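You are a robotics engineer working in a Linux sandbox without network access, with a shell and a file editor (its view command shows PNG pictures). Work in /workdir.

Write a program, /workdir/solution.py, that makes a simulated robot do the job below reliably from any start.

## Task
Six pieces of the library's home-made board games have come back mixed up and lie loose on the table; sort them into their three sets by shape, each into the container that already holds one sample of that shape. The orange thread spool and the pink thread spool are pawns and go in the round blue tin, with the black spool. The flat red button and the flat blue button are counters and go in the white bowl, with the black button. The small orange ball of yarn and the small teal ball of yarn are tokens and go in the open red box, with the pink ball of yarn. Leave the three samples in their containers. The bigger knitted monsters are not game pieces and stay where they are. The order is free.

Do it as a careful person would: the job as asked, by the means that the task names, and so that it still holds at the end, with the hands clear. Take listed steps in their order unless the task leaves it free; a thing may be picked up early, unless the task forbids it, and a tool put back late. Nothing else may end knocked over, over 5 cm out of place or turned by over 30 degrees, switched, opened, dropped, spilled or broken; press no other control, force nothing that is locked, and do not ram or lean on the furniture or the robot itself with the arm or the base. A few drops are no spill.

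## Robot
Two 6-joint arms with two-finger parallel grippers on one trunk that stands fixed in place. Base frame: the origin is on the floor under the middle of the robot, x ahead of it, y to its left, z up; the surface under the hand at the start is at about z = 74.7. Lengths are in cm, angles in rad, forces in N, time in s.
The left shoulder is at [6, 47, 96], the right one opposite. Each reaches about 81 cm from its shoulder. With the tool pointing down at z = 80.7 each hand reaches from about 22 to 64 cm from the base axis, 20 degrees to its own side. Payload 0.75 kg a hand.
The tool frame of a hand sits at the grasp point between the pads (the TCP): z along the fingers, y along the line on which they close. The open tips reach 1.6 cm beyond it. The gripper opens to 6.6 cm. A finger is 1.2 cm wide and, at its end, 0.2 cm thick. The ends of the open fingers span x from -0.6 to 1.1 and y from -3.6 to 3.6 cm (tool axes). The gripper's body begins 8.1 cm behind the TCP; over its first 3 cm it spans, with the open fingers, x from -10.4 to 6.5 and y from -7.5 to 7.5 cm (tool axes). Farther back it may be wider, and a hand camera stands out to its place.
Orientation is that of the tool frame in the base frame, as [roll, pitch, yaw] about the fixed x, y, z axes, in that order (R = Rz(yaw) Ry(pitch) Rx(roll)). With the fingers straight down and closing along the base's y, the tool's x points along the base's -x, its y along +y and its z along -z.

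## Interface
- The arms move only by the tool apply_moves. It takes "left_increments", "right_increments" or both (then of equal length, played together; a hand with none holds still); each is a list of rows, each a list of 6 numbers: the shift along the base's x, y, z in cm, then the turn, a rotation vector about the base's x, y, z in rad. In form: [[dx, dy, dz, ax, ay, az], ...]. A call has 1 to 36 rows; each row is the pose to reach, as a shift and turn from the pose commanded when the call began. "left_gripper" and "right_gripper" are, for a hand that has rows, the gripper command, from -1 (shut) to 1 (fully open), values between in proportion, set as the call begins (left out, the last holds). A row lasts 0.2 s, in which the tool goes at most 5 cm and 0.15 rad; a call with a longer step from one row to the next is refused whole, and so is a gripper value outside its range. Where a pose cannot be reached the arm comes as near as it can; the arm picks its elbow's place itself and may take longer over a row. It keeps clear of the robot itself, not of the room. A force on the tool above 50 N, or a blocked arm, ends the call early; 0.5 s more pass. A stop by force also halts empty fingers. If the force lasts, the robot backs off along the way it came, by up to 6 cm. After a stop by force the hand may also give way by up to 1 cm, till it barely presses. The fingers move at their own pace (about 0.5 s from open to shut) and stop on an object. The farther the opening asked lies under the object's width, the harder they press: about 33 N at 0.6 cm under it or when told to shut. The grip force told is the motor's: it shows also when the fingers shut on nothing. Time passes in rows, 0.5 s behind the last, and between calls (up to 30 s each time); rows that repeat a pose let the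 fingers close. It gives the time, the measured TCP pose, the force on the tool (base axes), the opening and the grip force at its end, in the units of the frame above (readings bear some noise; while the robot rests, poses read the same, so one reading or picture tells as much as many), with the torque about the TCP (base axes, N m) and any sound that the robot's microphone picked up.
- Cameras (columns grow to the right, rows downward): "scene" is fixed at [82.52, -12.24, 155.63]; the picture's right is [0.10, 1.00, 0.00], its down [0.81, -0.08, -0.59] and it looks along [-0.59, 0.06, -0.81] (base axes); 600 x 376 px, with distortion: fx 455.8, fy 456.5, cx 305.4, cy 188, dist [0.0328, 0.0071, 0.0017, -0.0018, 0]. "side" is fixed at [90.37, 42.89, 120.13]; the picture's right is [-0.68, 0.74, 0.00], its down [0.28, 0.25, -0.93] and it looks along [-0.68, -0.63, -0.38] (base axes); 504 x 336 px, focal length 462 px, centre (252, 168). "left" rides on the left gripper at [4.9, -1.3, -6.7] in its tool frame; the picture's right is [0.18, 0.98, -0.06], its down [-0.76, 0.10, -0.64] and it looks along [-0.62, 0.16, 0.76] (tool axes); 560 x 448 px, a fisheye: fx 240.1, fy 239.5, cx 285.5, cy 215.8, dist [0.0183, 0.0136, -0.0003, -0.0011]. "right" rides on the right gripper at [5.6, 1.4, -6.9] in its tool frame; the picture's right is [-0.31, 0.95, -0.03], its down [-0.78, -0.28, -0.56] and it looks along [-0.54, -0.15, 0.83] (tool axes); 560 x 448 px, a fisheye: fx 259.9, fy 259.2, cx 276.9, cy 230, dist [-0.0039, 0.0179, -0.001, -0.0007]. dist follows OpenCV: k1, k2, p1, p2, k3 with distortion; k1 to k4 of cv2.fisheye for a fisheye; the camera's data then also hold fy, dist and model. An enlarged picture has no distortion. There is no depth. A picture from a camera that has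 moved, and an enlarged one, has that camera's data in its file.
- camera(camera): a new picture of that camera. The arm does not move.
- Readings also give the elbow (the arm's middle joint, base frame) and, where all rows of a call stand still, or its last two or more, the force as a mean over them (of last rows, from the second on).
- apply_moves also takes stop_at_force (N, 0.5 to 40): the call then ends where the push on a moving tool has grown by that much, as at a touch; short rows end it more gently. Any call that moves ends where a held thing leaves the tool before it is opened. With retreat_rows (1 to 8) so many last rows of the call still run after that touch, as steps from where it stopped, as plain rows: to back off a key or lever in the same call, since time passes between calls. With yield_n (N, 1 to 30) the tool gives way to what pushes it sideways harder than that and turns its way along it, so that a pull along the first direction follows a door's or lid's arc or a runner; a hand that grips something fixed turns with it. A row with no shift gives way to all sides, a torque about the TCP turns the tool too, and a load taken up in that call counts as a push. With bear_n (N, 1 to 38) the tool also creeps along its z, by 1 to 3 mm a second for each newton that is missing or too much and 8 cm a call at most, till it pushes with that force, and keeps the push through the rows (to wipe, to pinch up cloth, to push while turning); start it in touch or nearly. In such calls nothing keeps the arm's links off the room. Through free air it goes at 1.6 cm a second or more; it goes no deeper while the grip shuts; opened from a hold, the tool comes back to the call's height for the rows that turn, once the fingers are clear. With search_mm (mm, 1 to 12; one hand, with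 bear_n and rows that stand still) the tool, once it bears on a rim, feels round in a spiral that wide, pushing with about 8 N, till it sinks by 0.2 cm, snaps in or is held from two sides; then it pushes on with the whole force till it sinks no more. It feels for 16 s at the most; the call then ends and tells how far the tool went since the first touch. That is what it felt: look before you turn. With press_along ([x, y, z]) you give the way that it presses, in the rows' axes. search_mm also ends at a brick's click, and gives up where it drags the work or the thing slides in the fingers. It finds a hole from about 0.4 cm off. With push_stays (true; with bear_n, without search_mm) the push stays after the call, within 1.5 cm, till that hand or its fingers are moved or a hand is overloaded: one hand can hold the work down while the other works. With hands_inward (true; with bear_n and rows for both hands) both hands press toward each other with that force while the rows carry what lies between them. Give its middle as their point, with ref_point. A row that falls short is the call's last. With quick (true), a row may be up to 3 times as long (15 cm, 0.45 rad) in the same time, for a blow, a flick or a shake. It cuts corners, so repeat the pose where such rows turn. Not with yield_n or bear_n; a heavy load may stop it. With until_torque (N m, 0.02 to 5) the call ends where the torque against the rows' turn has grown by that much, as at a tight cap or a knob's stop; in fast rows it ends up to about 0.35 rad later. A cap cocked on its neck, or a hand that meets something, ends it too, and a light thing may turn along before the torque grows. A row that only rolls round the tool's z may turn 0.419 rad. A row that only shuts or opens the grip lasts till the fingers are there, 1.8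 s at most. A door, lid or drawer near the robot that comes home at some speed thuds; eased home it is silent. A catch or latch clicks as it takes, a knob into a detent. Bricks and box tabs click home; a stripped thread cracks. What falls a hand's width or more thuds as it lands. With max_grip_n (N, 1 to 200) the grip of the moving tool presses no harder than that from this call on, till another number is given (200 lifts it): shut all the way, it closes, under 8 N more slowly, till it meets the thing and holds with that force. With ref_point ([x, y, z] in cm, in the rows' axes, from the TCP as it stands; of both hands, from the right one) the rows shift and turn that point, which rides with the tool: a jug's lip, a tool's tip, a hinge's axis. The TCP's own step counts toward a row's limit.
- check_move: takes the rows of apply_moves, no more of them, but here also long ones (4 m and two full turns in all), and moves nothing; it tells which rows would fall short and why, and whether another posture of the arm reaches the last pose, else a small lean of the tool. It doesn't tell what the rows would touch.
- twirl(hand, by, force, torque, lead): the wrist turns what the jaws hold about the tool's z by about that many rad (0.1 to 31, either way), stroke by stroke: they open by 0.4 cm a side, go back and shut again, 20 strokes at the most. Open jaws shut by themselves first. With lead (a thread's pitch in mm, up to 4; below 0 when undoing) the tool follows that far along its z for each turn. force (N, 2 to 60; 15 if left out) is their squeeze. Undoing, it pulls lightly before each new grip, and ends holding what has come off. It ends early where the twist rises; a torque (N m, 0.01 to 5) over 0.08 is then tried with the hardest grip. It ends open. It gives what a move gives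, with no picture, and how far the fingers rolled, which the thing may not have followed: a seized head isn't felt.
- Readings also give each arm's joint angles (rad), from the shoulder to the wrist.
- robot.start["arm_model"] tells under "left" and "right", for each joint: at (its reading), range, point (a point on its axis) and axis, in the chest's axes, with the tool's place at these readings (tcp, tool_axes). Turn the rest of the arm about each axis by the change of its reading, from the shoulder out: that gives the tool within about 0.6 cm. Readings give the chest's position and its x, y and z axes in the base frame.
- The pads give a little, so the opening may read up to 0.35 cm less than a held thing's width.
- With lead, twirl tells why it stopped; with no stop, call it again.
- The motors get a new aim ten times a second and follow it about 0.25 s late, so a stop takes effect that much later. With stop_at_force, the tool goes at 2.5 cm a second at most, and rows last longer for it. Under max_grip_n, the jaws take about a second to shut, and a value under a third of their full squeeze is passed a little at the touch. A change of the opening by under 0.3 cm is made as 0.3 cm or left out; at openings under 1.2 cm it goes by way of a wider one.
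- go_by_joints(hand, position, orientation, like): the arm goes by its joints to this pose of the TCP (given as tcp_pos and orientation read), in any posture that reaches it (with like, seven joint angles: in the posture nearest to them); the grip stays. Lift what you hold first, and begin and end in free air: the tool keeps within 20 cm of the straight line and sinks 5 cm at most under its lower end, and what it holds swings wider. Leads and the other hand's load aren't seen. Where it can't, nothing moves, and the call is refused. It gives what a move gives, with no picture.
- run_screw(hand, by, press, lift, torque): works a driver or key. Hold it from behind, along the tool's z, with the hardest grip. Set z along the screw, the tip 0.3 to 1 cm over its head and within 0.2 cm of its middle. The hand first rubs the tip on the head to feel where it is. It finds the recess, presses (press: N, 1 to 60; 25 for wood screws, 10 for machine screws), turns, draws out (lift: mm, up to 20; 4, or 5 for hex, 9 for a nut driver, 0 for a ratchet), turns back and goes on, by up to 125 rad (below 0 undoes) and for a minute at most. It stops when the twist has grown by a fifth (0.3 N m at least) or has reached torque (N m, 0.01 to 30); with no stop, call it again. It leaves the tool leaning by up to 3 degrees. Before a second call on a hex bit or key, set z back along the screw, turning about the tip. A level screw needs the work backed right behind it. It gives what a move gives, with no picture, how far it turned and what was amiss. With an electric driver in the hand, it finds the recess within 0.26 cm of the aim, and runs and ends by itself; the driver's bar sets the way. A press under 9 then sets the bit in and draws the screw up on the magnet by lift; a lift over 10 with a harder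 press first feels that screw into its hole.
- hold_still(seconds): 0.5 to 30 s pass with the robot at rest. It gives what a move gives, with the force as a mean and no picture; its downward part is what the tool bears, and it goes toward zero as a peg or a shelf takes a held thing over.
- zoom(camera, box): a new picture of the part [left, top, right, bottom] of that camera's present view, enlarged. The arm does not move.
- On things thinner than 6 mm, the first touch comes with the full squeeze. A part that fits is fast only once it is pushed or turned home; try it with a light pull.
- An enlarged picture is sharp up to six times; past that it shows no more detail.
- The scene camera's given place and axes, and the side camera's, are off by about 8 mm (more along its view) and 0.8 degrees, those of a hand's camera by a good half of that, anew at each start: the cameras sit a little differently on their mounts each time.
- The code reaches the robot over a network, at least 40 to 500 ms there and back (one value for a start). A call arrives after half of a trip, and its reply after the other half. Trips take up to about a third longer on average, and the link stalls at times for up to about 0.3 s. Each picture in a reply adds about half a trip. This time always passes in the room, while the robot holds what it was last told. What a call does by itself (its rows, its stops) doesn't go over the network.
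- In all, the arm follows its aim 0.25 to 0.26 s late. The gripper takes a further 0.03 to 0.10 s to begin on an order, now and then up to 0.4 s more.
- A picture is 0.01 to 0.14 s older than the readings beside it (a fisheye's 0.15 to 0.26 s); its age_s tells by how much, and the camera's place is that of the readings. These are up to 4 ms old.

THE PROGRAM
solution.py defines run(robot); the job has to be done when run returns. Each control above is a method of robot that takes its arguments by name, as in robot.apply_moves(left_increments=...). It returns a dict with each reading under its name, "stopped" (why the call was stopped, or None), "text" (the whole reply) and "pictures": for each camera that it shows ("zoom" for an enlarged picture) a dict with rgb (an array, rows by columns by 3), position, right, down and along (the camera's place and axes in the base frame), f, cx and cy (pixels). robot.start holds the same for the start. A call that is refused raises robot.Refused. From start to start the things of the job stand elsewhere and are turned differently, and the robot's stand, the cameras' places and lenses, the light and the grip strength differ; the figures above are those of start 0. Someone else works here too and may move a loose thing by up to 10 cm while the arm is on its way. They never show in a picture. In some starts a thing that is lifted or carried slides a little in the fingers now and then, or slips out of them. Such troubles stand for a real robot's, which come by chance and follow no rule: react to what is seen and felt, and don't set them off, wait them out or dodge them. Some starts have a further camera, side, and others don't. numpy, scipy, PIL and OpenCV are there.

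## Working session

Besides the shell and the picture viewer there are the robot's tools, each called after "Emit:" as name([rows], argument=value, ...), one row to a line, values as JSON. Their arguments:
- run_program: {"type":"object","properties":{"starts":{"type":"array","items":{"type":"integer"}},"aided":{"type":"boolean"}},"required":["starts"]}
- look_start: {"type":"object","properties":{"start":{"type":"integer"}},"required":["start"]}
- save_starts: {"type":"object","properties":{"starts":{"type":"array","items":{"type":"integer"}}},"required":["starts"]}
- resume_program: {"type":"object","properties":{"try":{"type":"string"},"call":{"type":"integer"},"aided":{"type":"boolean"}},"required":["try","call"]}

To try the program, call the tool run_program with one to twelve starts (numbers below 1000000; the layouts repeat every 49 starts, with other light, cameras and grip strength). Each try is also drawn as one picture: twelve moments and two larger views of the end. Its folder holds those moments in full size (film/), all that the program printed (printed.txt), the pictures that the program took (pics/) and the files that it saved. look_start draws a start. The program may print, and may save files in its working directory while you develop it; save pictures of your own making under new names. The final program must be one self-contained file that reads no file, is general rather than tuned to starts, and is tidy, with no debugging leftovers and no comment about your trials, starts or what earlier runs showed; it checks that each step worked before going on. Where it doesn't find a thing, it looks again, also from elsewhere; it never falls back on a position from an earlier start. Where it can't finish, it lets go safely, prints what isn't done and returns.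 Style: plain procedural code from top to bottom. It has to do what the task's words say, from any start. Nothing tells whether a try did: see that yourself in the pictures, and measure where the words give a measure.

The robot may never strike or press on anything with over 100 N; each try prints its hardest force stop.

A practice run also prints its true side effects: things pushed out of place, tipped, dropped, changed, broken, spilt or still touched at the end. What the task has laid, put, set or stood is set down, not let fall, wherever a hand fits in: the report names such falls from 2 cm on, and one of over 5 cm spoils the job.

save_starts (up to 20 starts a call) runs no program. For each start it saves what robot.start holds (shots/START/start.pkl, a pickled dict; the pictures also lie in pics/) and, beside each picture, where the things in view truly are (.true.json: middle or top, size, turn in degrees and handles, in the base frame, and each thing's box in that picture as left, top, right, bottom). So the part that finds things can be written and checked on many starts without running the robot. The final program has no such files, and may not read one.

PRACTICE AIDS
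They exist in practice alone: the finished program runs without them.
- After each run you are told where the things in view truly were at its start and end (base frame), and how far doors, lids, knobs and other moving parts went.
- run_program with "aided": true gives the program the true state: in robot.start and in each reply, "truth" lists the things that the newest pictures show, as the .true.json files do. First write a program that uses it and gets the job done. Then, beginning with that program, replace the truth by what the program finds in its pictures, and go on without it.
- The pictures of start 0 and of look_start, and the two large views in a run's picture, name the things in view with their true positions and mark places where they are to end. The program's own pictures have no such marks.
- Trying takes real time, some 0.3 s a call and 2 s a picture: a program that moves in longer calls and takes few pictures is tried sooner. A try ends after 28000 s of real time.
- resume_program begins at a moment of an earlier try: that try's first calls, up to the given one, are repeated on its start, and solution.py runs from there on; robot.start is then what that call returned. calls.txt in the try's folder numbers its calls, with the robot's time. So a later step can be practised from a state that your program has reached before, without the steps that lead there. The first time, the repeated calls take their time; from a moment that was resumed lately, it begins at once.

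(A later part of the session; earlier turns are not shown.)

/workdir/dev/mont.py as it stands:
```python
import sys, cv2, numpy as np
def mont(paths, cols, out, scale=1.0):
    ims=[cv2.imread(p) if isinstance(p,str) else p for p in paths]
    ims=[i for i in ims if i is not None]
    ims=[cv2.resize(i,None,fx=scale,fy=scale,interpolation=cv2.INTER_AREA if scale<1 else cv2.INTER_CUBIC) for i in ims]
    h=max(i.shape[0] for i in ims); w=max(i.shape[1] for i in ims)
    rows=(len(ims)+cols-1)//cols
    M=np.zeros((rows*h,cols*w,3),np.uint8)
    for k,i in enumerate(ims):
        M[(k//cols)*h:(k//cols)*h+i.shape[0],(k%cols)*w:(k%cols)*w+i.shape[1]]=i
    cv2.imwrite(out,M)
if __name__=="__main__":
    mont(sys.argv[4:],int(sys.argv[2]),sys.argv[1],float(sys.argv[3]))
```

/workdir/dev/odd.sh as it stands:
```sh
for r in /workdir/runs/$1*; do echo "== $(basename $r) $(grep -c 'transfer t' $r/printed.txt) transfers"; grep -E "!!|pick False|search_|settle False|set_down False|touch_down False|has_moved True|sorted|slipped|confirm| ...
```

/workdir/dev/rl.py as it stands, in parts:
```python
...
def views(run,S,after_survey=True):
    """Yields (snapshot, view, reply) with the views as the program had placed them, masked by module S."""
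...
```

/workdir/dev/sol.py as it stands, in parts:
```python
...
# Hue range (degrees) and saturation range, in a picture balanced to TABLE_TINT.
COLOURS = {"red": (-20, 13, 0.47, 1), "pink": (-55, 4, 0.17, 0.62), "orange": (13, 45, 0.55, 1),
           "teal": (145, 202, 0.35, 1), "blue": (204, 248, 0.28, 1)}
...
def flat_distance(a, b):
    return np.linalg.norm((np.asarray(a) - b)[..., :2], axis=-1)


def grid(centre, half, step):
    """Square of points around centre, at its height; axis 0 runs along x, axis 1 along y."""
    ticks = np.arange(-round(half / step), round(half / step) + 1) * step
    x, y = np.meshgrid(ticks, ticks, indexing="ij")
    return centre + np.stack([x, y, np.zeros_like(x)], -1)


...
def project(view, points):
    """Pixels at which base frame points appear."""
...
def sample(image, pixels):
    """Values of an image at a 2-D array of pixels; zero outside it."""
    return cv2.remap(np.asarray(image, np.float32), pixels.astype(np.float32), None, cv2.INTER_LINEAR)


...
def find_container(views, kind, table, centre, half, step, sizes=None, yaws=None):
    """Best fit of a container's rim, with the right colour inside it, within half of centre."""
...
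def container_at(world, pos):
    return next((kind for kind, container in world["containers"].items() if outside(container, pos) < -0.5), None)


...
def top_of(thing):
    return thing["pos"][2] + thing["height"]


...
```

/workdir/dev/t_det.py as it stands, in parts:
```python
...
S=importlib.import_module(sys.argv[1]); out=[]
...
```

```bash
cd /workdir && sh dev/odd.sh 014; grep -v '^ *$' runs/014_start32/printed.txt | cut -c1-170 | tail -90
```

```text
== 014_start25 6 transfers
All six pieces are sorted.
== 014_start26 7 transfers
#47 search_piece orange spool [35.81 20.91 76.54]
  #53 has_moved True orange spool [35.69 26.98 76.49] 0.95 None
  #53 search_piece True
  #53 pick False width 6.59 at [34.62 21.31 90.79]
All six pieces are sorted.
== 014_start27 6 transfers
All six pieces are sorted.
== 014_start28 7 transfers
#233 search_piece red button [56.46  1.35 76.8 ]
  #242 search_piece True
All six pieces are sorted.
== 014_start29 7 transfers
#50 search_piece orange spool [32.2  14.15 78.25]
  #54 has_moved True orange spool [34.65 21.85 78.3 ] 0.91 None
  #54 search_piece True
  #54 pick False width 6.61 at [32.32 14.97 91.95]
All six pieces are sorted.
== 014_start30 7 transfers
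  #47 has_moved True orange spool [33.84 28.55 76.99] 1.00 None
  #47 pick False width 5.30 at [32.01 19.2  83.85]
All six pieces are sorted.
== 014_start31 6 transfers
All six pieces are sorted.
== 014_start32 8 transfers
  #137 locate_container bowl False
  #139 locate_container bowl False
#154 search_piece pink spool [ 32.99 -20.16  77.54]
  #158 has_moved True pink spool [ 38.63 -20.79  77.49] 0.95 None
  #158 search_piece True
  #158 pick False width 6.60 at [ 31.87 -21.94  91.97]
All six pieces are sorted.
   orange ball[42.39 -8.42 76.94] 1.00; teal ball[33.57  3.85 76.94] 1.00; red button[ 35.31 -16.37  75.67] 0.98; blue button[36.91 -0.34 75.67] 0.87; pink spool[ 32.99 -
#44 transfer t=82 left orange spool[33.39 11.33 77.59] 0.98 -> tin
   grasp [33.31 11.01 78.07] yaw -1.81 lean 0.48 w 5.3 gap 3.00
   release [54.39 12.79 78.72] yaw -0.52 lean 0.48 w 3.9 gap 1.36 drop 0.3
  #47 note_pieces orange spool[33.39 11.21 77.64] 0.98
  #50 note_pieces orange spool[33.38 11.09 77.59] 1.00
  #53 pick True width 2.29 at [33.27 10.74 77.95]
  #57 locate_container tin True [50.65 14.95 75.49] size 7.28 yaw 0.00 score 0.50
  #67 touch_down True h 2.64 F [-1.0, 2.7, 5.8]
  #70 set_down True [54.39 12.79 78.72] yaw -0.52 lean 0.48 w 3.9 gap 1.36 drop 0.3
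  #72 note_pieces orange spool[53.99 13.15 77.84] 0.91
#72 transfer t=149 right orange ball[42.39 -8.42 76.94] 1.00 -> box
   grasp [42.39 -8.42 76.19] yaw 1.20 lean 0.00 w 4.8 gap 1.15
   release [ 51.42 -20.24  77.51] yaw -0.07 lean 0.24 w 3.9 gap 1.01 drop 1.1
  #77 note_pieces orange ball[42.37 -8.42 76.94] 0.99
  #80 note_pieces orange ball[42.39 -8.41 76.94] 0.98
  #83 pick True width 1.61 at [42.35 -8.44 76.02]
  #87 locate_container box True [ 47.9  -20.    75.49] size 5.98 yaw 1.50 score 0.65
  #90 settle True 3 miss [-0.02 -0.1   0.  ] [-0.05  0.26 -0.08]
  #96 set_down True [ 51.32 -20.24  77.51] yaw -0.07 lean 0.24 w 3.9 gap 1.01 drop 1.1
  #98 has_moved False orange spool [ 61.65 -20.64  77.44] 0.60 None
  #98 note_pieces orange ball[ 51.29 -20.01  77.14] 0.94
#98 transfer t=204 right teal ball[33.57  3.69 76.94] 0.97 -> box
   grasp [33.55  3.78 76.2 ] yaw 1.71 lean 0.12 w 5.6 gap 2.93
   release [ 48.2  -15.75  77.94] yaw 1.50 lean 0.36 w 3.9 gap 1.03 drop 1.5
  #101 note_pieces teal ball[33.61  3.84 76.94] 0.98
  #103 note_pieces teal ball[33.63  3.84 76.94] 0.97
  #106 pick True width 1.77 at [33.71  4.   76.22]
  #110 locate_container box True [ 47.9  -19.85  75.49] size 5.98 yaw 1.50 score 0.64
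  #118 set_down True [ 48.2  -15.6   77.94] yaw 1.50 lean 0.36 w 3.9 gap 1.03 drop 1.5
  #120 has_moved False orange spool [ 60.23 -19.27  78.04] 0.50 None
  #120 note_pieces teal ball[ 48.06 -15.62  77.14] 0.98
#120 transfer t=251 right blue button[36.92 -0.33 75.67] 1.00 -> bowl
   grasp [36.92 -0.33 75.57] yaw 0.99 lean 0.00 w 4.6 gap 3.00
   release [51.37 -3.18 77.22] yaw 0.79 lean 0.24 w 3.2 gap 1.16 drop 0.3
  #123 note_pieces blue button[36.9  -0.36 75.67] 0.98
  #125 note_pieces blue button[36.9  -0.33 75.67] 1.00
  #127 note_pieces blue button[36.86 -0.31 75.67] 1.00
  #132 touch_down True h 0.02 F [4.8, 7.3, 8.5]
  #133 pick True width 2.05 at [36.72 -0.46 75.58]
  #137 locate_container bowl False
  #139 locate_container bowl False
  #142 locate_container bowl True [51.2  -3.2  75.49] size 5.26 yaw 0.00 score 0.49
  #149 set_down True [51.22 -3.18 77.22] yaw 0.79 lean 0.24 w 3.2 gap 1.16 drop 0.3
  #151 has_moved False orange spool [ 60.29 -19.53  76.94] 0.71 0.0
  #151 note_pieces blue button[51.4  -2.98 76.42] 1.00
#151 transfer t=300 right pink spool[ 32.99 -20.16  77.54] 0.94 -> [37.   -0.4  75.49]
   grasp [ 32.99 -20.16  77.89] yaw 0.78 lean 0.00 w 5.3 gap 2.83
   release [37.   -0.4  78.29] yaw 1.05 lean 0.00 w 4.9 gap 3.00 drop 0.3
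  #154 note_pieces False
#154 search_piece pink spool [ 32.99 -20.16  77.54]
  #158 has_moved True pink spool [ 38.63 -20.79  77.49] 0.95 None
  #158 has_moved False orange spool [ 50.47 -19.57  77.14] 0.62 0.17453292519943295
  #158 note_pieces pink spool[ 38.63 -20.79  77.49] 0.95
  #158 search_piece True
  #158 pick False width 6.60 at [ 31.87 -21.94  91.97]
#158 transfer t=312 right red button[ 35.23 -16.34  75.67] 0.94 -> bowl
   grasp [ 35.23 -16.34  75.57] yaw -0.60 lean 0.00 w 4.6 gap 1.72
   release [51.22 -3.18 77.57] yaw 0.79 lean 0.24 w 3.2 gap 1.29 drop 0.3
  #161 note_pieces red button[ 35.26 -16.27  75.67] 1.00
  #163 note_pieces red button[ 35.26 -16.23  75.67] 0.98
  #165 note_pieces red button[ 35.27 -16.29  75.67] 1.00
  #170 touch_down True h 0.10 F [-8.3, -9.5, 4.8]
  #171 pick True width 2.05 at [ 35.17 -16.42  75.57]
  #175 locate_container bowl True [51.2  -3.2  75.49] size 5.26 yaw 0.00 score 0.50
  #181 set_down True [51.22 -3.18 77.57] yaw 0.79 lean 0.24 w 3.2 gap 1.29 drop 0.3
  #183 has_moved False pink spool [ 54.91 -16.49  76.94] 0.57 2.443460952792061
  #183 note_pieces red button[51.   -3.25 76.42] 0.99
#183 transfer t=355 right pink spool[ 38.8  -20.98  77.54] 0.95 -> [37.   -0.4  75.49]
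   grasp [ 39.05 -21.    77.94] yaw -0.10 lean 0.36 w 5.3 gap 2.15
   release [37.12 -0.19 78.34] yaw 1.05 lean 0.36 w 4.9 gap 3.00 drop 0.3
  #186 note_pieces pink spool[ 38.71 -20.89  77.49] 0.98
  #188 note_pieces pink spool[ 38.78 -20.88  77.59] 0.95
  #191 pick True width 2.23 at [ 39.03 -21.03  77.83]
  #195 note_pieces False
  #206 touch_down True h 2.29 F [-1.5, -0.7, 6.5]
  #209 set_down True [37.12 -0.19 78.34] yaw 1.05 lean 0.36 w 4.9 gap 3.00 drop 0.3
  #211 note_pieces pink spool[37.01 -0.45 77.49] 1.00
#211 transfer t=402 left pink spool[37.01 -0.45 77.49] 1.00 -> tin
   grasp [37.19 -0.72 77.87] yaw -0.99 lean 0.48 w 5.3 gap 3.00
   release [47.59 11.89 78.62] yaw -2.36 lean 0.48 w 3.9 gap 1.30 drop 0.3
  #216 note_pieces pink spool[37.13 -0.79 77.54] 0.96
  #218 note_pieces pink spool[37.13 -0.79 77.49] 1.00
  #220 pick True width 2.26 at [37.33 -1.15 77.89]
  #224 locate_container tin True [50.65 14.8  75.49] size 7.28 yaw 0.00 score 0.53
  #236 touch_down True h 2.58 F [5.3, -1.6, 9.7]
  #239 set_down True [47.59 11.74 78.62] yaw -2.36 lean 0.48 w 3.9 gap 1.30 drop 0.3
  #241 note_pieces pink spool[47.92 12.02 77.74] 0.94
All six pieces are sorted.
cpu 37
```

View /workdir/runs/014_start32/film.png

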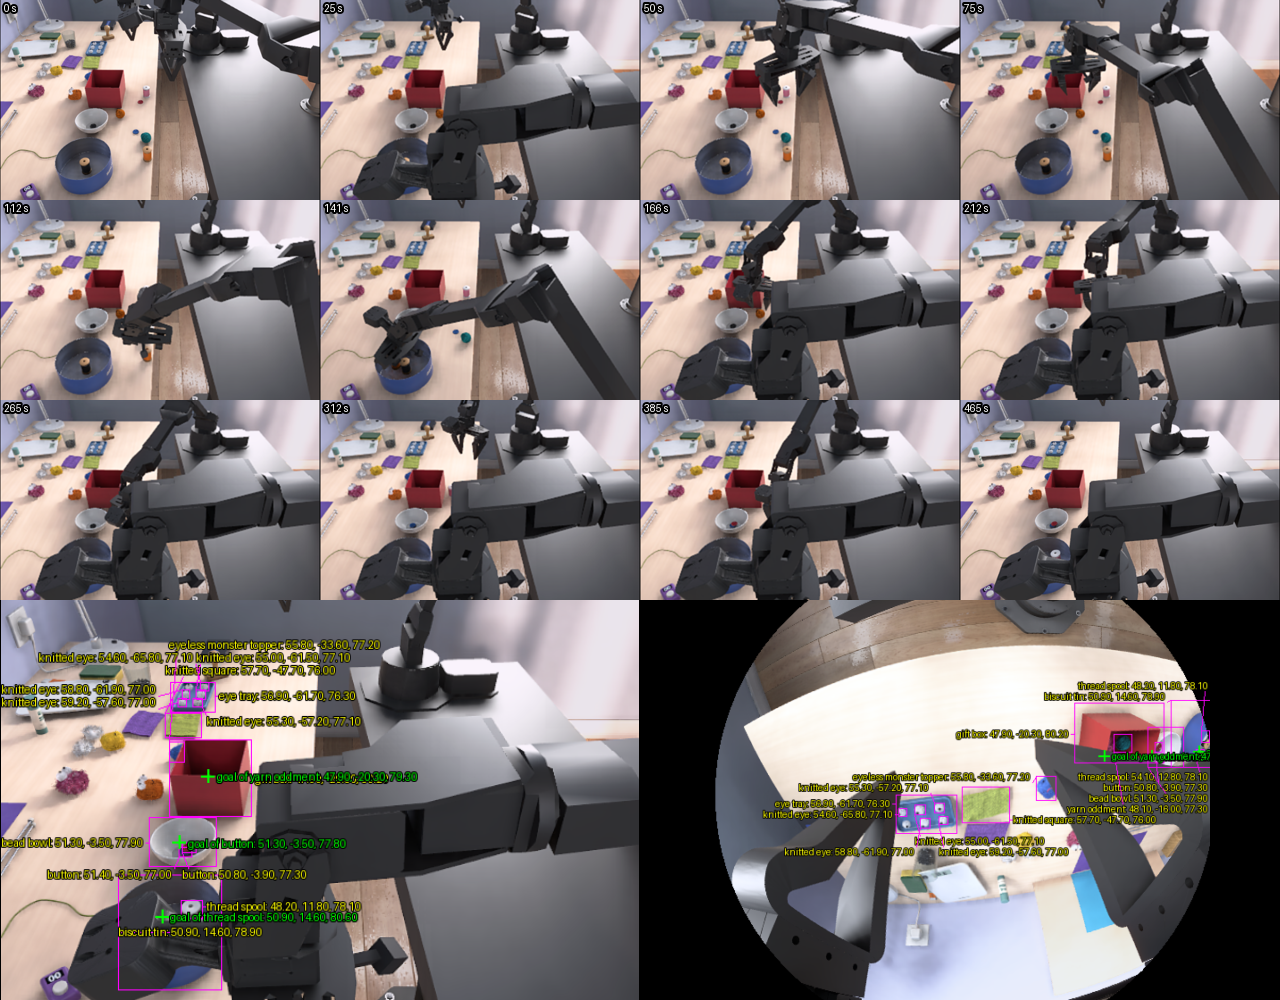

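```bash
cd /workdir && grep -v '^ *$' runs/014_start28/printed.txt | cut -c1-170 | tail -22; cat dev/see.py; python dev/see.py 014_start32:120,014_start32:137,014_start32:142,014_start28:233,014_start28:237,014_start28:242
```

```text
  #192 settle True 3 miss [ 0.09 -0.21 -0.22] [-0.37 -0.07 -0.16]
  #199 touch_down True h 0.22 F [-6.6, -7.5, 5.8]
  #202 set_down True [42.83  0.02 75.19] yaw 0.79 lean 0.24 w 4.2 gap 2.64 drop 0.3
  #204 note_pieces red button[42.82 -0.19 74.99] 1.00
#204 transfer t=375 left red button[42.82 -0.19 74.99] 1.00 -> bowl
   grasp [42.83 -0.2  74.89] yaw -0.91 lean 0.12 w 4.6 gap 3.00
   release [56.49  1.32 77.02] yaw -0.79 lean 0.48 w 3.2 gap 0.84 drop 0.3
  #210 note_pieces red button[42.93 -0.03 74.99] 0.99
  #212 note_pieces red button[42.91 -0.04 74.99] 0.97
  #214 note_pieces red button[42.92 -0.07 74.99] 0.97
  #220 touch_down True h 0.16 F [3.7, -7.0, 7.3]
  #221 pick True width 2.03 at [43.45  0.05 74.98]
  #225 locate_container bowl True [56.46  1.35 74.81] size 5.36 yaw 0.00 score 0.58
  #231 set_down True [56.49  1.32 77.02] yaw -0.79 lean 0.48 w 3.2 gap 0.84 drop 0.3
  #233 note_pieces False
#233 search_piece red button [56.46  1.35 76.8 ]
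  #236 note_pieces False
  #239 note_pieces False
  #242 note_pieces red button[56.59  0.92 75.74] 0.91
  #242 search_piece True
All six pieces are sorted.
cpu 32
"""see.py run:call[,call] ... -> montage /tmp/m.png"""
import sys; sys.path.insert(0,'/workdir/dev')
import rl, numpy as np, cv2
from PIL import Image
from mont import mont
ims=[]
for a in sys.argv[1:]:
    run,calls=a.split(':'); log=rl.files(run)
    for c in map(int,calls.split(',')):
        for p in log[c][2]['pictures'].values():
            im=np.array(Image.open(p['file']).convert('RGB')); cv2.putText(im,f'{run} {c}',(3,14),0,0.5,(255,255,0),1); ims.append(im[...,::-1].copy())
k=1 if len(ims)<=4 else 0.85 if len(ims)<=6 else 0.65
mont([cv2.resize(i,None,fx=k,fy=k,interpolation=cv2.INTER_AREA) for i in ims],2 if len(ims)in(2,4) else 3 if len(ims)<=6 else 4,'/tmp/m.png')Traceback (most recent call last):
  File "/workdir/dev/see.py", line 8, in <module>
    run,calls=a.split(':'); log=rl.files(run)
    ^^^^^^^^^
ValueError: too many values to unpack (expected 2)
```

```bash
cd /workdir && python dev/see.py 014_start32:120,137,142 014_start28:233,236,239
```

```text
(no output)
```

View /tmp/m.png

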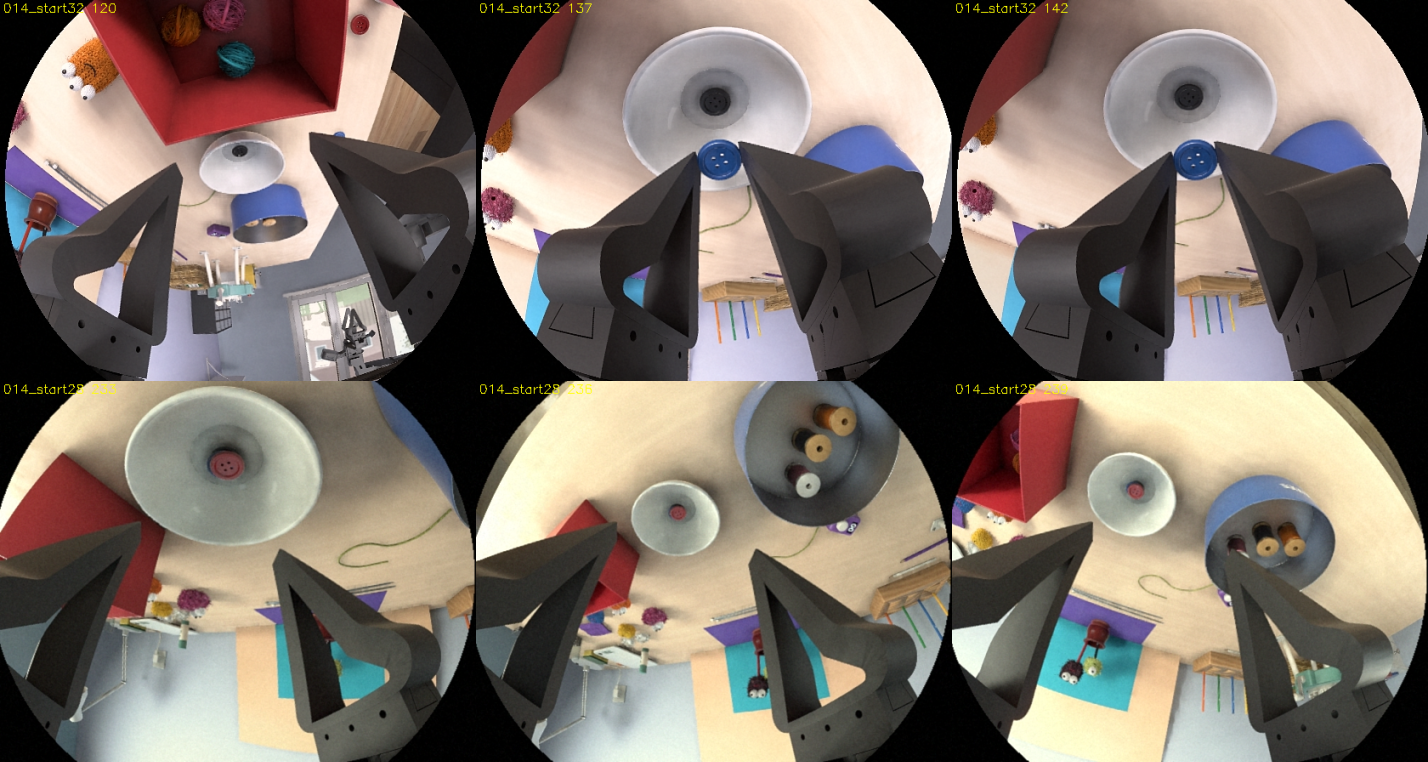

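```bash
cd /workdir && cat dev/rl.py dev/t_det.py dev/t_col.py
```

```text
"""Loading and replaying of logged runs."""
import pickle, glob, os, sys, numpy as np
from PIL import Image
def files(run):
    log=pickle.load(open(f'/workdir/runs/{run}/log.pkl','rb'))
    pics=sorted(glob.glob(f'/workdir/runs/{run}/pics/*.png'),key=lambda p:int(os.path.basename(p).split('_')[0]))
    rest=[p for p in pics if not os.path.basename(p).startswith('000_')]
    for i,(n,k,r) in enumerate(log):
        for c,p in r['pictures'].items():
            p['file']=f'/workdir/runs/{run}/pics/000_{c}.png' if i==0 else rest.pop(0)
            assert p['file'].endswith(c+'.png')
    return log
def fill(r):
    return {**r,'pictures':{c:{**p,'rgb':np.array(Image.open(p['file']).convert('RGB'))} for c,p in r['pictures'].items()}}
class Replay:
    replay=True
    class Refused(Exception): pass
    def __init__(s,run):
        s.log=files(run); s.i=0
        st=int(run.split('start')[1].split('_')[0]); f=f'/workdir/shots/{st}/start.pkl'
        s.start=fill(s.log[0][2])
        if os.path.exists(f):
            for c,p in pickle.load(open(f,'rb'))['pictures'].items():
                if not np.array_equal(p['rgb'],s.start['pictures'][c]['rgb']): print('start picture differs',c)
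    def __getattr__(s,n):
        def f(**k):
            s.i+=1; assert s.log[s.i][0]==n,(s.i,n); return fill(s.log[s.i][2])
        return f
def replay(run):
    src=open(f'/workdir/runs/{run}/solution.py').read().split('# ======== development harness')[0]+open('/workdir/dev/suffix.py').read()
    g={}; exec(src,g); os.chdir(f'/workdir/runs/{run}'); g['run'](Replay(run))
def views(run,S,after_survey=True):
    """Yields (snapshot, view, reply) with the views as the program had placed them, masked by module S."""
    log=files(run)
    for s in pickle.load(open(f'/workdir/runs/{run}/snap.pkl','rb')):
        if after_survey and not s['containers']: continue
        r=fill(log[s['call']][2]); p=r['pictures'][s['camera']]; s['file']=p['file']
        v=S.make_view(p); v.update(pos=s['pos'],axes=s['axes'],width=s['width'],camera=s['camera'])
        if s['mount']: v['clear']=S.past_the_hand(v,s['mount'],s['load'])
        yield s,v,r
if __name__=='__main__':
    replay(sys.argv[1])
"""Detection regression: t_det.py module runs..."""
import sys,glob,os,importlib,pickle; sys.path.insert(0,'/workdir/dev')
import rl, numpy as np, cv2
cv2.setNumThreads(1)
S=importlib.import_module(sys.argv[1]); out=[]
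T={'spool':'thread spool','ball':'yarn oddment','button':'button'}
for d in sorted(sum([glob.glob('/workdir/runs/%s*'%a) for a in sys.argv[2:]],[])):
    run=os.path.basename(d)
    if not os.path.exists(d+'/snap.pkl'): continue
    for s,v,r in rl.views(run,S):
        if not s['mount'] or s['held']: continue
        c=np.append(s['hand'][0][:2],s['table']); w={'containers':s['containers']}
        floor=S.FLOOR.get(S.container_at(w,c),0.0); S.unmix_box(v,s['containers']['box'])
        found=[x for x in S.find_pieces(v,s['table']+floor,c,15,s['pieces']) if S.unit(v['pos']-x['pos'])[2]>0.6 and x['name'] in S.PIECES]
        for x in found:
            ok=any(t['name']==T[S.shape_of(x['name'])] and S.flat_distance(t['centre'],x['pos'])<1.6 and (t.get('tilt',0)>60 and 'spool' in t['name'])==S.lying(x) for t in r['truth'])
            out.append(('TP' if ok else 'FP',run,s['call'],x['name'],S.lying(x),float(x['score']),S.flat_distance(x['pos'],c),S.is_where_expected(x,s['pieces'])))
        for n,p in s['pieces'].items():
            if n in S.PIECES and S.flat_distance(p['pos'],c)<3 and any(t['name']==T[S.shape_of(n)] and S.flat_distance(t['centre'],p['pos'])<1.5 for t in r['truth']) and not any(x['name']==n for x in found):
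                out.append(('MISS',run,s['call'],n))
pickle.dump(out,open('/tmp/%s.pkl'%sys.argv[1],'wb'))
print(sys.argv[1],'TP',sum(o[0]=='TP' for o in out),'spool TP',sum(o[0]=='TP' and 'spool' in o[3] for o in out),'FP',sum(o[0]=='FP' for o in out))
print(' MISS',[(o[1][1:3]+'_'+o[1][9:],*o[2:]) for o in out if o[0]=='MISS'])
print(' FP>0.72 or expected',[(o[1][1:3]+'_'+o[1][9:],o[2],o[3],o[4],round(o[5],2),bool(o[7])) for o in out if o[0]=='FP' and (o[5]>0.72 or o[7])])
"""Colour statistics of pieces in close views."""
import sys,glob,os; sys.path.insert(0,'/workdir/dev')
import rl, sol as S, numpy as np, cv2
from mont import mont
np.set_printoptions(precision=2,suppress=True,linewidth=220)
rows=[]
for d in sorted(sum([glob.glob('/workdir/runs/%s*'%a) for a in sys.argv[1:]],[])):
  run=os.path.basename(d)
  if not os.path.exists(d+'/snap.pkl'): continue
  txt=open(d+'/printed.txt').read()
  for s,v,r in rl.views(run,S):
    if not s['mount'] or s['held']: continue
    for name in S.PIECES[2:]:
        if name not in s['pieces']: continue
        p=s['pieces'][name]['pos']
        if S.flat_distance(p,s['hand'][0])>2 or S.container_at(s,p) or '#%d note_pieces %s'%(s['call'],name) not in txt or '#%d has_moved True'%s['call'] in txt: continue
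        R=S.RADIUS[S.shape_of(name)]; px=S.project(v,p+0.6*R*S.circle(16)[None]); po=S.project(v,p+1.35*R*S.circle(16)[None])
        sc=max([x['score'] for x in S.find_blobs(v,name,s['table']) if S.flat_distance(x['pos'],p)<1],default=0)
        im=(S.sample(v['rgb'],S.project(v,S.grid(p,2,0.028)))[...,::-1]*255).astype(np.uint8).copy(); cv2.putText(im,'%s %d %.2f'%(run[9:],s['call'],sc),(2,12),0,0.45,(255,0,0),1)
        rows.append((name,np.array([sc]+[np.median(S.sample(v[k],q)) for q in (px,po) for k in ('hue','saturation','value')]),im))
ims=[]
for name in S.PIECES[2:]:
    R=[r for r in rows if r[0]==name]; A=np.array([r[1] for r in R]); print(name,len(A),'score, hsv, table hsv'); print(np.percentile(A,[0,5,50,95,100],axis=0))
    ims+=[R[i][2] for i in np.argsort(A[:,0])[:5]]
mont(ims,10,'/tmp/m.png')
```

```bash
cd /workdir && cat > dev/t_bowl.py <<'EOF'
"""Bowl re-location scores in the hover views, with and without the colour factor, and the balance gain."""
import sys,glob,os; sys.path.insert(0,'/workdir/dev')
import rl, sol as S, numpy as np, cv2
np.set_printoptions(precision=2,suppress=True,linewidth=220)
res={}
for d in sorted(sum([glob.glob('/workdir/runs/%s*'%a) for a in sys.argv[1:]],[])):
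  run=os.path.basename(d)
  if not os.path.exists(d+'/snap.pkl'): continue
  for s,v,r in rl.views(run,S):
    if not s['mount'] or not s['held']: continue
    kind=S.container_at(s,s['hand'][0])
    if not kind: continue
    old=s['containers'][kind]
    f=S.find_container([v],kind,s['table'],old['pos'],12,0.4,[old['size']])
    key='red' if kind=='box' else 'grey'
    v2={**v,key:np.ones_like(v[key])}
    g=S.find_container([v2],kind,s['table'],old['pos'],12,0.4,[old['size']])
    px=S.project(v,S.grid(old['pos']+S.UP*old['height'],0.7*old['size'],0.4)); cl=S.sample(v['clear'],px)>0.5
    res.setdefault(kind,[]).append((f['score'],g['score'],S.flat_distance(f['pos'],old['pos']),S.flat_distance(g['pos'],old['pos']),np.median(S.sample(v['hue'],px)[cl]),np.median(S.sample(v['saturation'],px)[cl]),S.sample(v[key],px)[cl].mean(),run,s['call']))
for k,R in res.items():
    print(k,len(R)); A=np.array([r[:7] for r in R]); print(np.percentile(A,[0,5,50,95,100],axis=0))
    for i in np.argsort(A[:,0])[:5]: print('  ',A[i],R[i][7:])
EOF
python dev/t_bowl.py 012 013 014
```

```text
tin 44
[[  0.26   0.26   0.     0.     7.77   0.04   0.74]
 [  0.28   0.28   0.     0.    13.65   0.05   0.75]
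 [  0.35   0.35   0.     0.   218.34   0.09   0.91]
 [  0.47   0.47   0.4    0.4  231.99   0.16   0.96]
 [  0.48   0.48   0.4    0.4  237.65   0.19   1.  ]]
   [  0.26   0.26   0.     0.   229.5    0.09   0.96] ('012_start112', 56)
   [  0.28   0.28   0.4    0.4  224.67   0.08   0.96] ('013_start20', 55)
   [  0.28   0.28   0.     0.   161.13   0.04   0.95] ('014_start28', 80)
   [  0.29   0.29   0.     0.   221.11   0.08   0.92] ('013_start23', 55)
   [  0.3    0.3    0.     0.   223.38   0.08   0.94] ('012_start108', 60)
box 44
[[ 0.47  0.47  0.    0.   -9.03  0.73  0.88]
 [ 0.48  0.48  0.    0.   -8.46  0.74  0.92]
 [ 0.51  0.51  0.    0.   -3.59  0.81  0.97]
 [ 0.57  0.57  0.4   0.4   3.14  0.9   1.  ]
 [ 0.59  0.59  0.57  0.57  5.63  0.97  1.  ]]
   [ 0.47  0.47  0.    0.   -5.3   0.75  0.96] ('014_start26', 149)
   [ 0.48  0.48  0.    0.   -0.09  0.76  0.93] ('014_start32', 110)
   [ 0.48  0.48  0.4   0.4  -8.79  0.83  0.96] ('014_start29', 122)
   [ 0.49  0.49  0.4   0.4  -0.26  0.74  1.  ] ('014_start32', 87)
   [ 0.49  0.49  0.4   0.4  -0.71  0.88  0.97] ('013_start22', 83)
bowl 45
[[  0.18   0.28   0.     0.   -19.84   0.02   0.71]
 [  0.21   0.32   0.     0.   -11.69   0.02   0.88]
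 [  0.33   0.35   0.    10.38  40.54   0.05   0.96]
 [  0.37   0.39   0.4   11.93 219.13   0.11   1.  ]
 [  0.38   0.41   0.57  12.06 225.93   0.12   1.  ]]
   [ 0.18  0.34  0.   11.38 34.86  0.06  1.  ] ('014_start32', 137)
   [ 0.21  0.33  0.   11.65 48.41  0.03  0.94] ('012_start117', 197)
   [ 0.21  0.35  0.   11.77 27.24  0.06  1.  ] ('014_start32', 142)
   [ 0.21  0.34  0.   11.26 45.77  0.03  0.99] ('012_start117', 164)
   [ 0.23  0.39  0.4  11.93 52.43  0.05  1.  ] ('013_start21', 140)
```

```bash
cd /workdir && grep -h "locate_container" runs/0*/printed.txt | grep -c True; python - <<'EOF'
import glob,re,numpy as np
for f in sorted(glob.glob('/workdir/runs/0*/printed.txt')):
    last={}
    for l in open(f):
        m=re.search(r'locate_container (\w+) True \[([^\]]*)\]',l)
        if m:
            p=np.array(m.group(2).split(),float)
            if m.group(1) in last and np.linalg.norm(p-last[m.group(1)])>1: print(f,l.strip(),last[m.group(1)])
            last[m.group(1)]=p
EOF
grep -H "has_moved True" runs/00[89]*/printed.txt runs/01[234]*/printed.txt | cut -c6-120
cat > dev/t_bowl2.py <<'EOF'
"""Container fits in views from up to 12 cm off: rough and fine scores of true and false fits."""
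import sys,glob,os; sys.path.insert(0,'/workdir/dev')
import rl, sol as S, numpy as np, cv2, pickle
cv2.setNumThreads(1)
np.set_printoptions(precision=2,suppress=True,linewidth=220)
res=[]
def fit(v,kind,s,c,half):
    old=s['containers'][kind]
    f=S.find_container([v],kind,s['table'],c,half,0.4,[old['size']])
    yaws=f["yaw"]+np.linspace(-0.08,0.08,9) if kind=="box" else None
    g=S.find_container([v],kind,s['table'],f['pos'],0.75,0.15,[old['size']],yaws)
    return f['score'],g['score'],S.flat_distance(g['pos'],old['pos'])
for d in sorted(sum([glob.glob('/workdir/runs/%s*'%a) for a in sys.argv[1:]],[])):
  run=os.path.basename(d)
  if not os.path.exists(d+'/snap.pkl'): continue
  for s,v,r in rl.views(run,S):
    if not s['mount']: continue
    for kind,old in s['containers'].items():
        h=s['hand'][0]; off=S.flat_distance(h,old['pos'])
        if h[2]<S.top_of(old)+1: continue
        res.append((kind,off,*fit(v,kind,s,h,12),run,s['call']))
pickle.dump(res,open('/tmp/cont_%s.pkl'%sys.argv[1],'wb'))
EOF
(python dev/t_bowl2.py 014 & python dev/t_bowl2.py 013 012_start11; wait)
python - <<'EOF'
import pickle,numpy as np
np.set_printoptions(precision=2,suppress=True,linewidth=220)
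R=pickle.load(open('/tmp/cont_014.pkl','rb'))+pickle.load(open('/tmp/cont_013.pkl','rb'))
for k in ('tin','box','bowl'):
    A=np.array([r[1:5] for r in R if r[0]==k])
    for lab,m in (('true near',(A[:,3]<1)&(A[:,0]<5.5)),('true off',(A[:,3]<1)&(A[:,0]>=5.5)),('false, off<12',(A[:,3]>=1)&(A[:,0]<12)),('false, off>14',(A[:,3]>=1.5)&(A[:,0]>14))):
        if m.any(): print(k,lab,m.sum(),'rough',np.percentile(A[m,1],[0,5,50,95,100]),'fine',np.percentile(A[m,2],[0,5,50,95,100]))
EOF
```

```text
449
/workdir/runs/009_start10/printed.txt #200 locate_container box True [53.77 -9.56 74.5 ] size 5.98 yaw 0.06 score 0.54 [ 53.77 -10.86  74.5 ]
/workdir/runs/009_start10/printed.txt #204 locate_container box True [ 53.77 -10.76  74.5 ] size 5.98 yaw 0.04 score 0.62 [53.77 -9.56 74.5 ]
/workdir/runs/009_start14/printed.txt #131 locate_container box True [ 51.54 -20.2   74.46] size 6.08 yaw 1.50 score 0.51 [ 50.09 -20.2   74.46]
/workdir/runs/009_start14/printed.txt #134 locate_container box True [ 50.09 -20.2   74.46] size 6.08 yaw 1.50 score 0.57 [ 51.54 -20.2   74.46]
/workdir/runs/009_start19/printed.txt #111 locate_container box True [ 47.26 -18.49  75.39] size 6.54 yaw 1.56 score 0.50 [ 46.01 -18.64  75.39]
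/workdir/runs/009_start19/printed.txt #114 locate_container box True [ 46.06 -18.49  75.39] size 6.54 yaw 1.56 score 0.54 [ 47.26 -18.49  75.39]
/workdir/runs/010_start65/printed.txt #178 locate_container box True [ 46.95 -11.34  74.13] size 6.54 yaw 0.10 score 0.53 [ 48.3  -11.34  74.13]
/workdir/runs/011_start52/printed.txt #198 locate_container box True [ 50.45 -12.18  74.17] size 6.08 yaw 0.06 score 0.42 [ 48.8  -12.03  74.17]
/workdir/runs/011_start52/printed.txt #201 locate_container box True [ 51.5  -11.93  74.17] size 6.08 yaw 0.06 score 0.54 [ 50.45 -12.18  74.17]
/workdir/runs/011_start65/printed.txt #195 locate_container box True [48.   -9.89 74.03] size 6.54 yaw 0.10 score 0.40 [ 48.25 -11.34  74.03]
/workdir/runs/011_start65/printed.txt #199 locate_container box True [ 48.   -11.24  74.03] size 6.54 yaw 0.10 score 0.57 [48.   -9.89 74.03]
008_start8/printed.txt:  #47 has_moved True orange spool [34.67 19.9  77.12] 0.97 None
008_start8/printed.txt:  #77 has_moved True pink spool [ 36.96 -13.92  77.02] 0.97 None
009_start10/printed.txt:  #83 has_moved True pink spool [37.44  5.13 76.6 ] 0.95 None
009_start11/printed.txt:  #126 has_moved True red button [ 34.76 -69.8   76.15] 0.90 None
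009_start14/printed.txt:  #57 has_moved True orange spool [41.6  20.4  76.61] 0.95 None
009_start18/printed.txt:  #57 has_moved True orange spool [32.26 20.63 77.89] 0.93 None
012_start108/printed.txt:  #47 has_moved True orange spool [39.62  4.41 76.65] 0.97 None
012_start111/printed.txt:  #47 has_moved True orange spool [38.54 25.15 76.67] 0.99 None
012_start114/printed.txt:  #139 has_moved True teal ball [48.76 -6.52 76.09] 0.99 None
012_start115/printed.txt:  #54 has_moved True orange spool [35.77  8.65 77.17] 0.86 None
012_start117/printed.txt:  #146 has_moved True red button [ 35.52 -32.29  75.25] 0.98 None
012_start99/printed.txt:  #152 has_moved True red button [34.36 -6.12 74.95] 0.86 None
013_start21/printed.txt:  #50 has_moved True orange spool [35.68 -0.71 78.01] 0.91 None
014_start26/printed.txt:  #53 has_moved True orange spool [35.69 26.98 76.49] 0.95 None
014_start29/printed.txt:  #54 has_moved True orange spool [34.65 21.85 78.3 ] 0.91 None
014_start30/printed.txt:  #47 has_moved True orange spool [33.84 28.55 76.99] 1.00 None
014_start32/printed.txt:  #158 has_moved True pink spool [ 38.63 -20.79  77.49] 0.95 None
tin true near 76 rough [0.24 0.3  0.39 0.48 0.52] fine [0.47 0.49 0.56 0.63 0.66]
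tin true off 5 rough [0.18 0.19 0.28 0.4  0.4 ] fine [0.33 0.33 0.46 0.6  0.61]
tin false, off>14 203 rough [0.04 0.06 0.15 0.22 0.33] fine [0.04 0.08 0.18 0.26 0.38]
box true near 77 rough [0.44 0.46 0.51 0.57 0.59] fine [0.58 0.6  0.64 0.7  0.73]
box true off 3 rough [0.28 0.29 0.29 0.47 0.49] fine [0.39 0.39 0.44 0.62 0.64]
box false, off<12 1 rough [0.33 0.33 0.33 0.33 0.33] fine [0.4 0.4 0.4 0.4 0.4]
box false, off>14 92 rough [0.03 0.04 0.09 0.19 0.25] fine [0.04 0.04 0.12 0.25 0.32]
bowl true near 77 rough [0.2  0.22 0.33 0.38 0.4 ] fine [0.29 0.43 0.55 0.65 0.66]
bowl true off 52 rough [0.12 0.15 0.28 0.4  0.47] fine [0.25 0.29 0.44 0.63 0.7 ]
bowl false, off<12 2 rough [0.25 0.25 0.26 0.27 0.27] fine [0.33 0.33 0.34 0.34 0.34]
bowl false, off>14 268 rough [0.04 0.07 0.2  0.3  0.37] fine [0.04 0.08 0.24 0.38 0.45]
```

```bash
cd /workdir && python - <<'EOF'
import glob,re,numpy as np
np.set_printoptions(precision=2,suppress=True,linewidth=220)
r={}
for f in sorted(glob.glob('/workdir/runs/01*/printed.txt')+glob.glob('/workdir/runs/00[89]*/printed.txt')):
    last={}
    for l in open(f):
        m=re.search(r'locate_container (\w+) True .* score (\S+)',l)
        if m and m.group(1) not in last:
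            last[m.group(1)]=1; r.setdefault(m.group(1),[]).append(float(m.group(2)))
for k in r: print(k,len(r[k]),np.percentile(r[k],[0,5,50,95,100]))
EOF
cat > dev/t_bowl3.py <<'EOF'
"""Container fits in the fixed cameras."""
import sys,glob,os; sys.path.insert(0,'/workdir/dev')
import rl, sol as S, numpy as np, cv2, pickle
np.set_printoptions(precision=2,suppress=True,linewidth=220)
for d in sorted(sum([glob.glob('/workdir/runs/%s*'%a) for a in sys.argv[1:]],[])):
  run=os.path.basename(d)
  if not os.path.exists(d+'/snap.pkl'): continue
  if not any(s['containers'] and not s['mount'] for s in pickle.load(open(d+'/snap.pkl','rb'))): continue
  V=[(s,v) for s,v,r in rl.views(run,S) if not s['mount']]
  s=V[0][0]; vs=[v for _,v in V][:2]
  for kind,old in s['containers'].items():
    f=S.find_container(vs,kind,s['table'],old['pos'],14,0.4,[old['size']])
    yaws=f["yaw"]+np.linspace(-0.08,0.08,9) if kind=="box" else None
    g=S.find_container(vs,kind,s['table'],f['pos'],0.75,0.15,[old['size']],yaws)
    print(run,kind,s['held'],[v['camera'] for v in vs],'%.2f %.2f %.2f'%(f['score'],g['score'],S.flat_distance(g['pos'],old['pos'])))
EOF
python dev/t_bowl3.py 009 010 011 012 013 014
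```

```text
box 46 [0.69 0.73 0.8  0.83 0.84]
tin 46 [0.69 0.73 0.77 0.81 0.82]
bowl 46 [0.55 0.62 0.68 0.75 0.76]
014_start32 box blue button ['scene', 'side'] 0.47 0.57 0.39
014_start32 tin blue button ['scene', 'side'] 0.21 0.29 0.15
014_start32 bowl blue button ['scene', 'side'] 0.19 0.28 0.30
```

```bash
cd /workdir && python - <<'EOF'
import sys; sys.path.insert(0,'dev')
import rl, sol as S, numpy as np, glob, os
np.set_printoptions(precision=2,suppress=True,linewidth=220)
rows=[]
for d in sorted(glob.glob('runs/01[234]*')):
    run=os.path.basename(d)
    for s,v,r in rl.views(run,S):
        p=s['pieces'].get('red button')
        if not s['mount'] or s['held'] or not p or S.container_at(s,p['pos'])!='bowl' or S.flat_distance(p['pos'],s['hand'][0])>2: continue
        pts=S.grid(p['pos'],1.5,0.1); px=S.project(v,pts); h,sa=S.sample(v['hue'],px),S.sample(v['saturation'],px)
        m=(h>-25)&(h<13)&(sa>0.2)
        if m.sum()>250: rows.append((np.median(sa[m]),run,s['call'],np.percentile(sa[m],[15,50,85]),np.percentile(h[m],[15,50,85])))
for r in sorted(rows)[:8]: print(*r[1:])
EOF
cp dev/sol.py dev/solA.py; sed 's/"red": (-20, 13, 0.47, 1)/"red": (-20, 13, 0.36, 1)/' dev/sol.py > dev/solB.py
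(python dev/t_det.py solA 008 009 012 > /tmp/a.txt & python dev/t_det.py solB 008 009 012 > /tmp/b.txt; wait); cat /tmp/a.txt /tmp/b.txt
```

```text
014_start28 233 [0.36 0.43 0.48] [-8.58 -6.05 -3.29]
013_start20 193 [0.38 0.44 0.5 ] [-2.46  0.36  3.65]
013_start24 202 [0.35 0.46 0.51] [-4.58 -2.27  0.29]
012_start114 164 [0.35 0.46 0.53] [-2.36 -0.42  2.29]
013_start21 148 [0.32 0.47 0.52] [-7.71 -6.09 -3.45]
012_start111 265 [0.38 0.48 0.54] [0.55 2.82 5.01]
013_start24 235 [0.42 0.49 0.55] [-0.5   2.87  6.19]
014_start25 168 [0.36 0.5  0.53] [-0.81  0.98  2.43]
solA TP 932 spool TP 210 FP 66
 MISS [('08_3', 179, 'red button'), ('08_4', 165, 'red button'), ('08_5', 269, 'blue button'), ('08_6', 184, 'teal ball'), ('08_6', 243, 'red button'), ('08_7', 219, 'red button'), ('08_8', 171, 'red button'), ('09_10', 279, 'blue button'), ('09_11', 179, 'red button'), ('09_12', 203, 'red button'), ('09_15', 169, 'red button'), ('09_17', 255, 'blue button'), ('09_18', 210, 'red button'), ('09_19', 202, 'red button'), ('09_9', 193, 'red button'), ('12_104', 198, 'red button'), ('12_108', 269, 'blue button'), ('12_111', 265, 'blue button'), ('12_112', 198, 'red button'), ('12_114', 190, 'red button'), ('12_115', 311, 'blue button'), ('12_117', 207, 'red button'), ('12_99', 210, 'red button')]
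 FP>0.72 or expected [('08_5', 141, 'orange ball', False, 0.85, False), ('08_6', 147, 'pink spool', False, 0.59, True), ('08_7', 101, 'blue button', False, 0.85, False), ('08_8', 77, 'pink spool', True, 0.48, True), ('08_8', 116, 'orange spool', False, 0.77, False), ('08_8', 121, 'pink spool', True, 0.79, False), ('08_8', 151, 'pink spool', True, 0.83, False), ('08_8', 153, 'pink spool', True, 0.81, False), ('08_8', 171, 'pink spool', True, 0.74, False), ('08_8', 199, 'blue button', False, 0.97, True), ('09_10', 169, 'blue button', False, 0.96, True), ('09_10', 252, 'blue button', False, 0.97, True), ('09_12', 151, 'orange ball', False, 0.73, True), ('09_17', 96, 'pink spool', True, 0.75, False), ('09_17', 232, 'blue button', False, 0.88, True), ('12_115', 288, 'blue button', False, 0.94, True), ('12_99', 188, 'orange ball', False, 0.77, False)]
solB TP 934 spool TP 210 FP 71
 MISS [('08_3', 179, 'red button'), ('08_4', 165, 'red button'), ('08_5', 269, 'blue button'), ('08_6', 184, 'teal ball'), ('08_6', 243, 'red button'), ('08_7', 219, 'red button'), ('08_8', 171, 'red button'), ('09_10', 279, 'blue button'), ('09_11', 179, 'red button'), ('09_12', 203, 'red button'), ('09_15', 169, 'red button'), ('09_17', 255, 'blue button'), ('09_18', 210, 'red button'), ('09_19', 202, 'red button'), ('09_9', 193, 'red button'), ('12_104', 198, 'red button'), ('12_108', 269, 'blue button'), ('12_111', 265, 'blue button'), ('12_112', 198, 'red button'), ('12_114', 190, 'red button'), ('12_115', 311, 'blue button'), ('12_117', 207, 'red button'), ('12_99', 210, 'red button')]
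 FP>0.72 or expected [('08_5', 141, 'orange ball', False, 0.85, False), ('08_6', 147, 'pink spool', False, 0.59, True), ('08_7', 101, 'blue button', False, 0.85, False), ('08_8', 77, 'pink spool', True, 0.48, True), ('08_8', 99, 'red button', False, 0.72, False), ('08_8', 116, 'orange spool', False, 0.77, False), ('08_8', 121, 'pink spool', True, 0.79, False), ('08_8', 151, 'pink spool', True, 0.83, False), ('08_8', 153, 'pink spool', True, 0.81, False), ('08_8', 171, 'pink spool', True, 0.74, False), ('08_8', 199, 'blue button', False, 0.97, True), ('09_10', 169, 'blue button', False, 0.96, True), ('09_10', 252, 'blue button', False, 0.97, True), ('09_12', 151, 'orange ball', False, 0.73, True), ('09_17', 96, 'pink spool', True, 0.75, False), ('09_17', 232, 'blue button', False, 0.88, True), ('12_115', 166, 'red button', False, 0.88, False), ('12_115', 288, 'blue button', False, 0.94, True), ('12_99', 188, 'orange ball', False, 0.77, False)]
```

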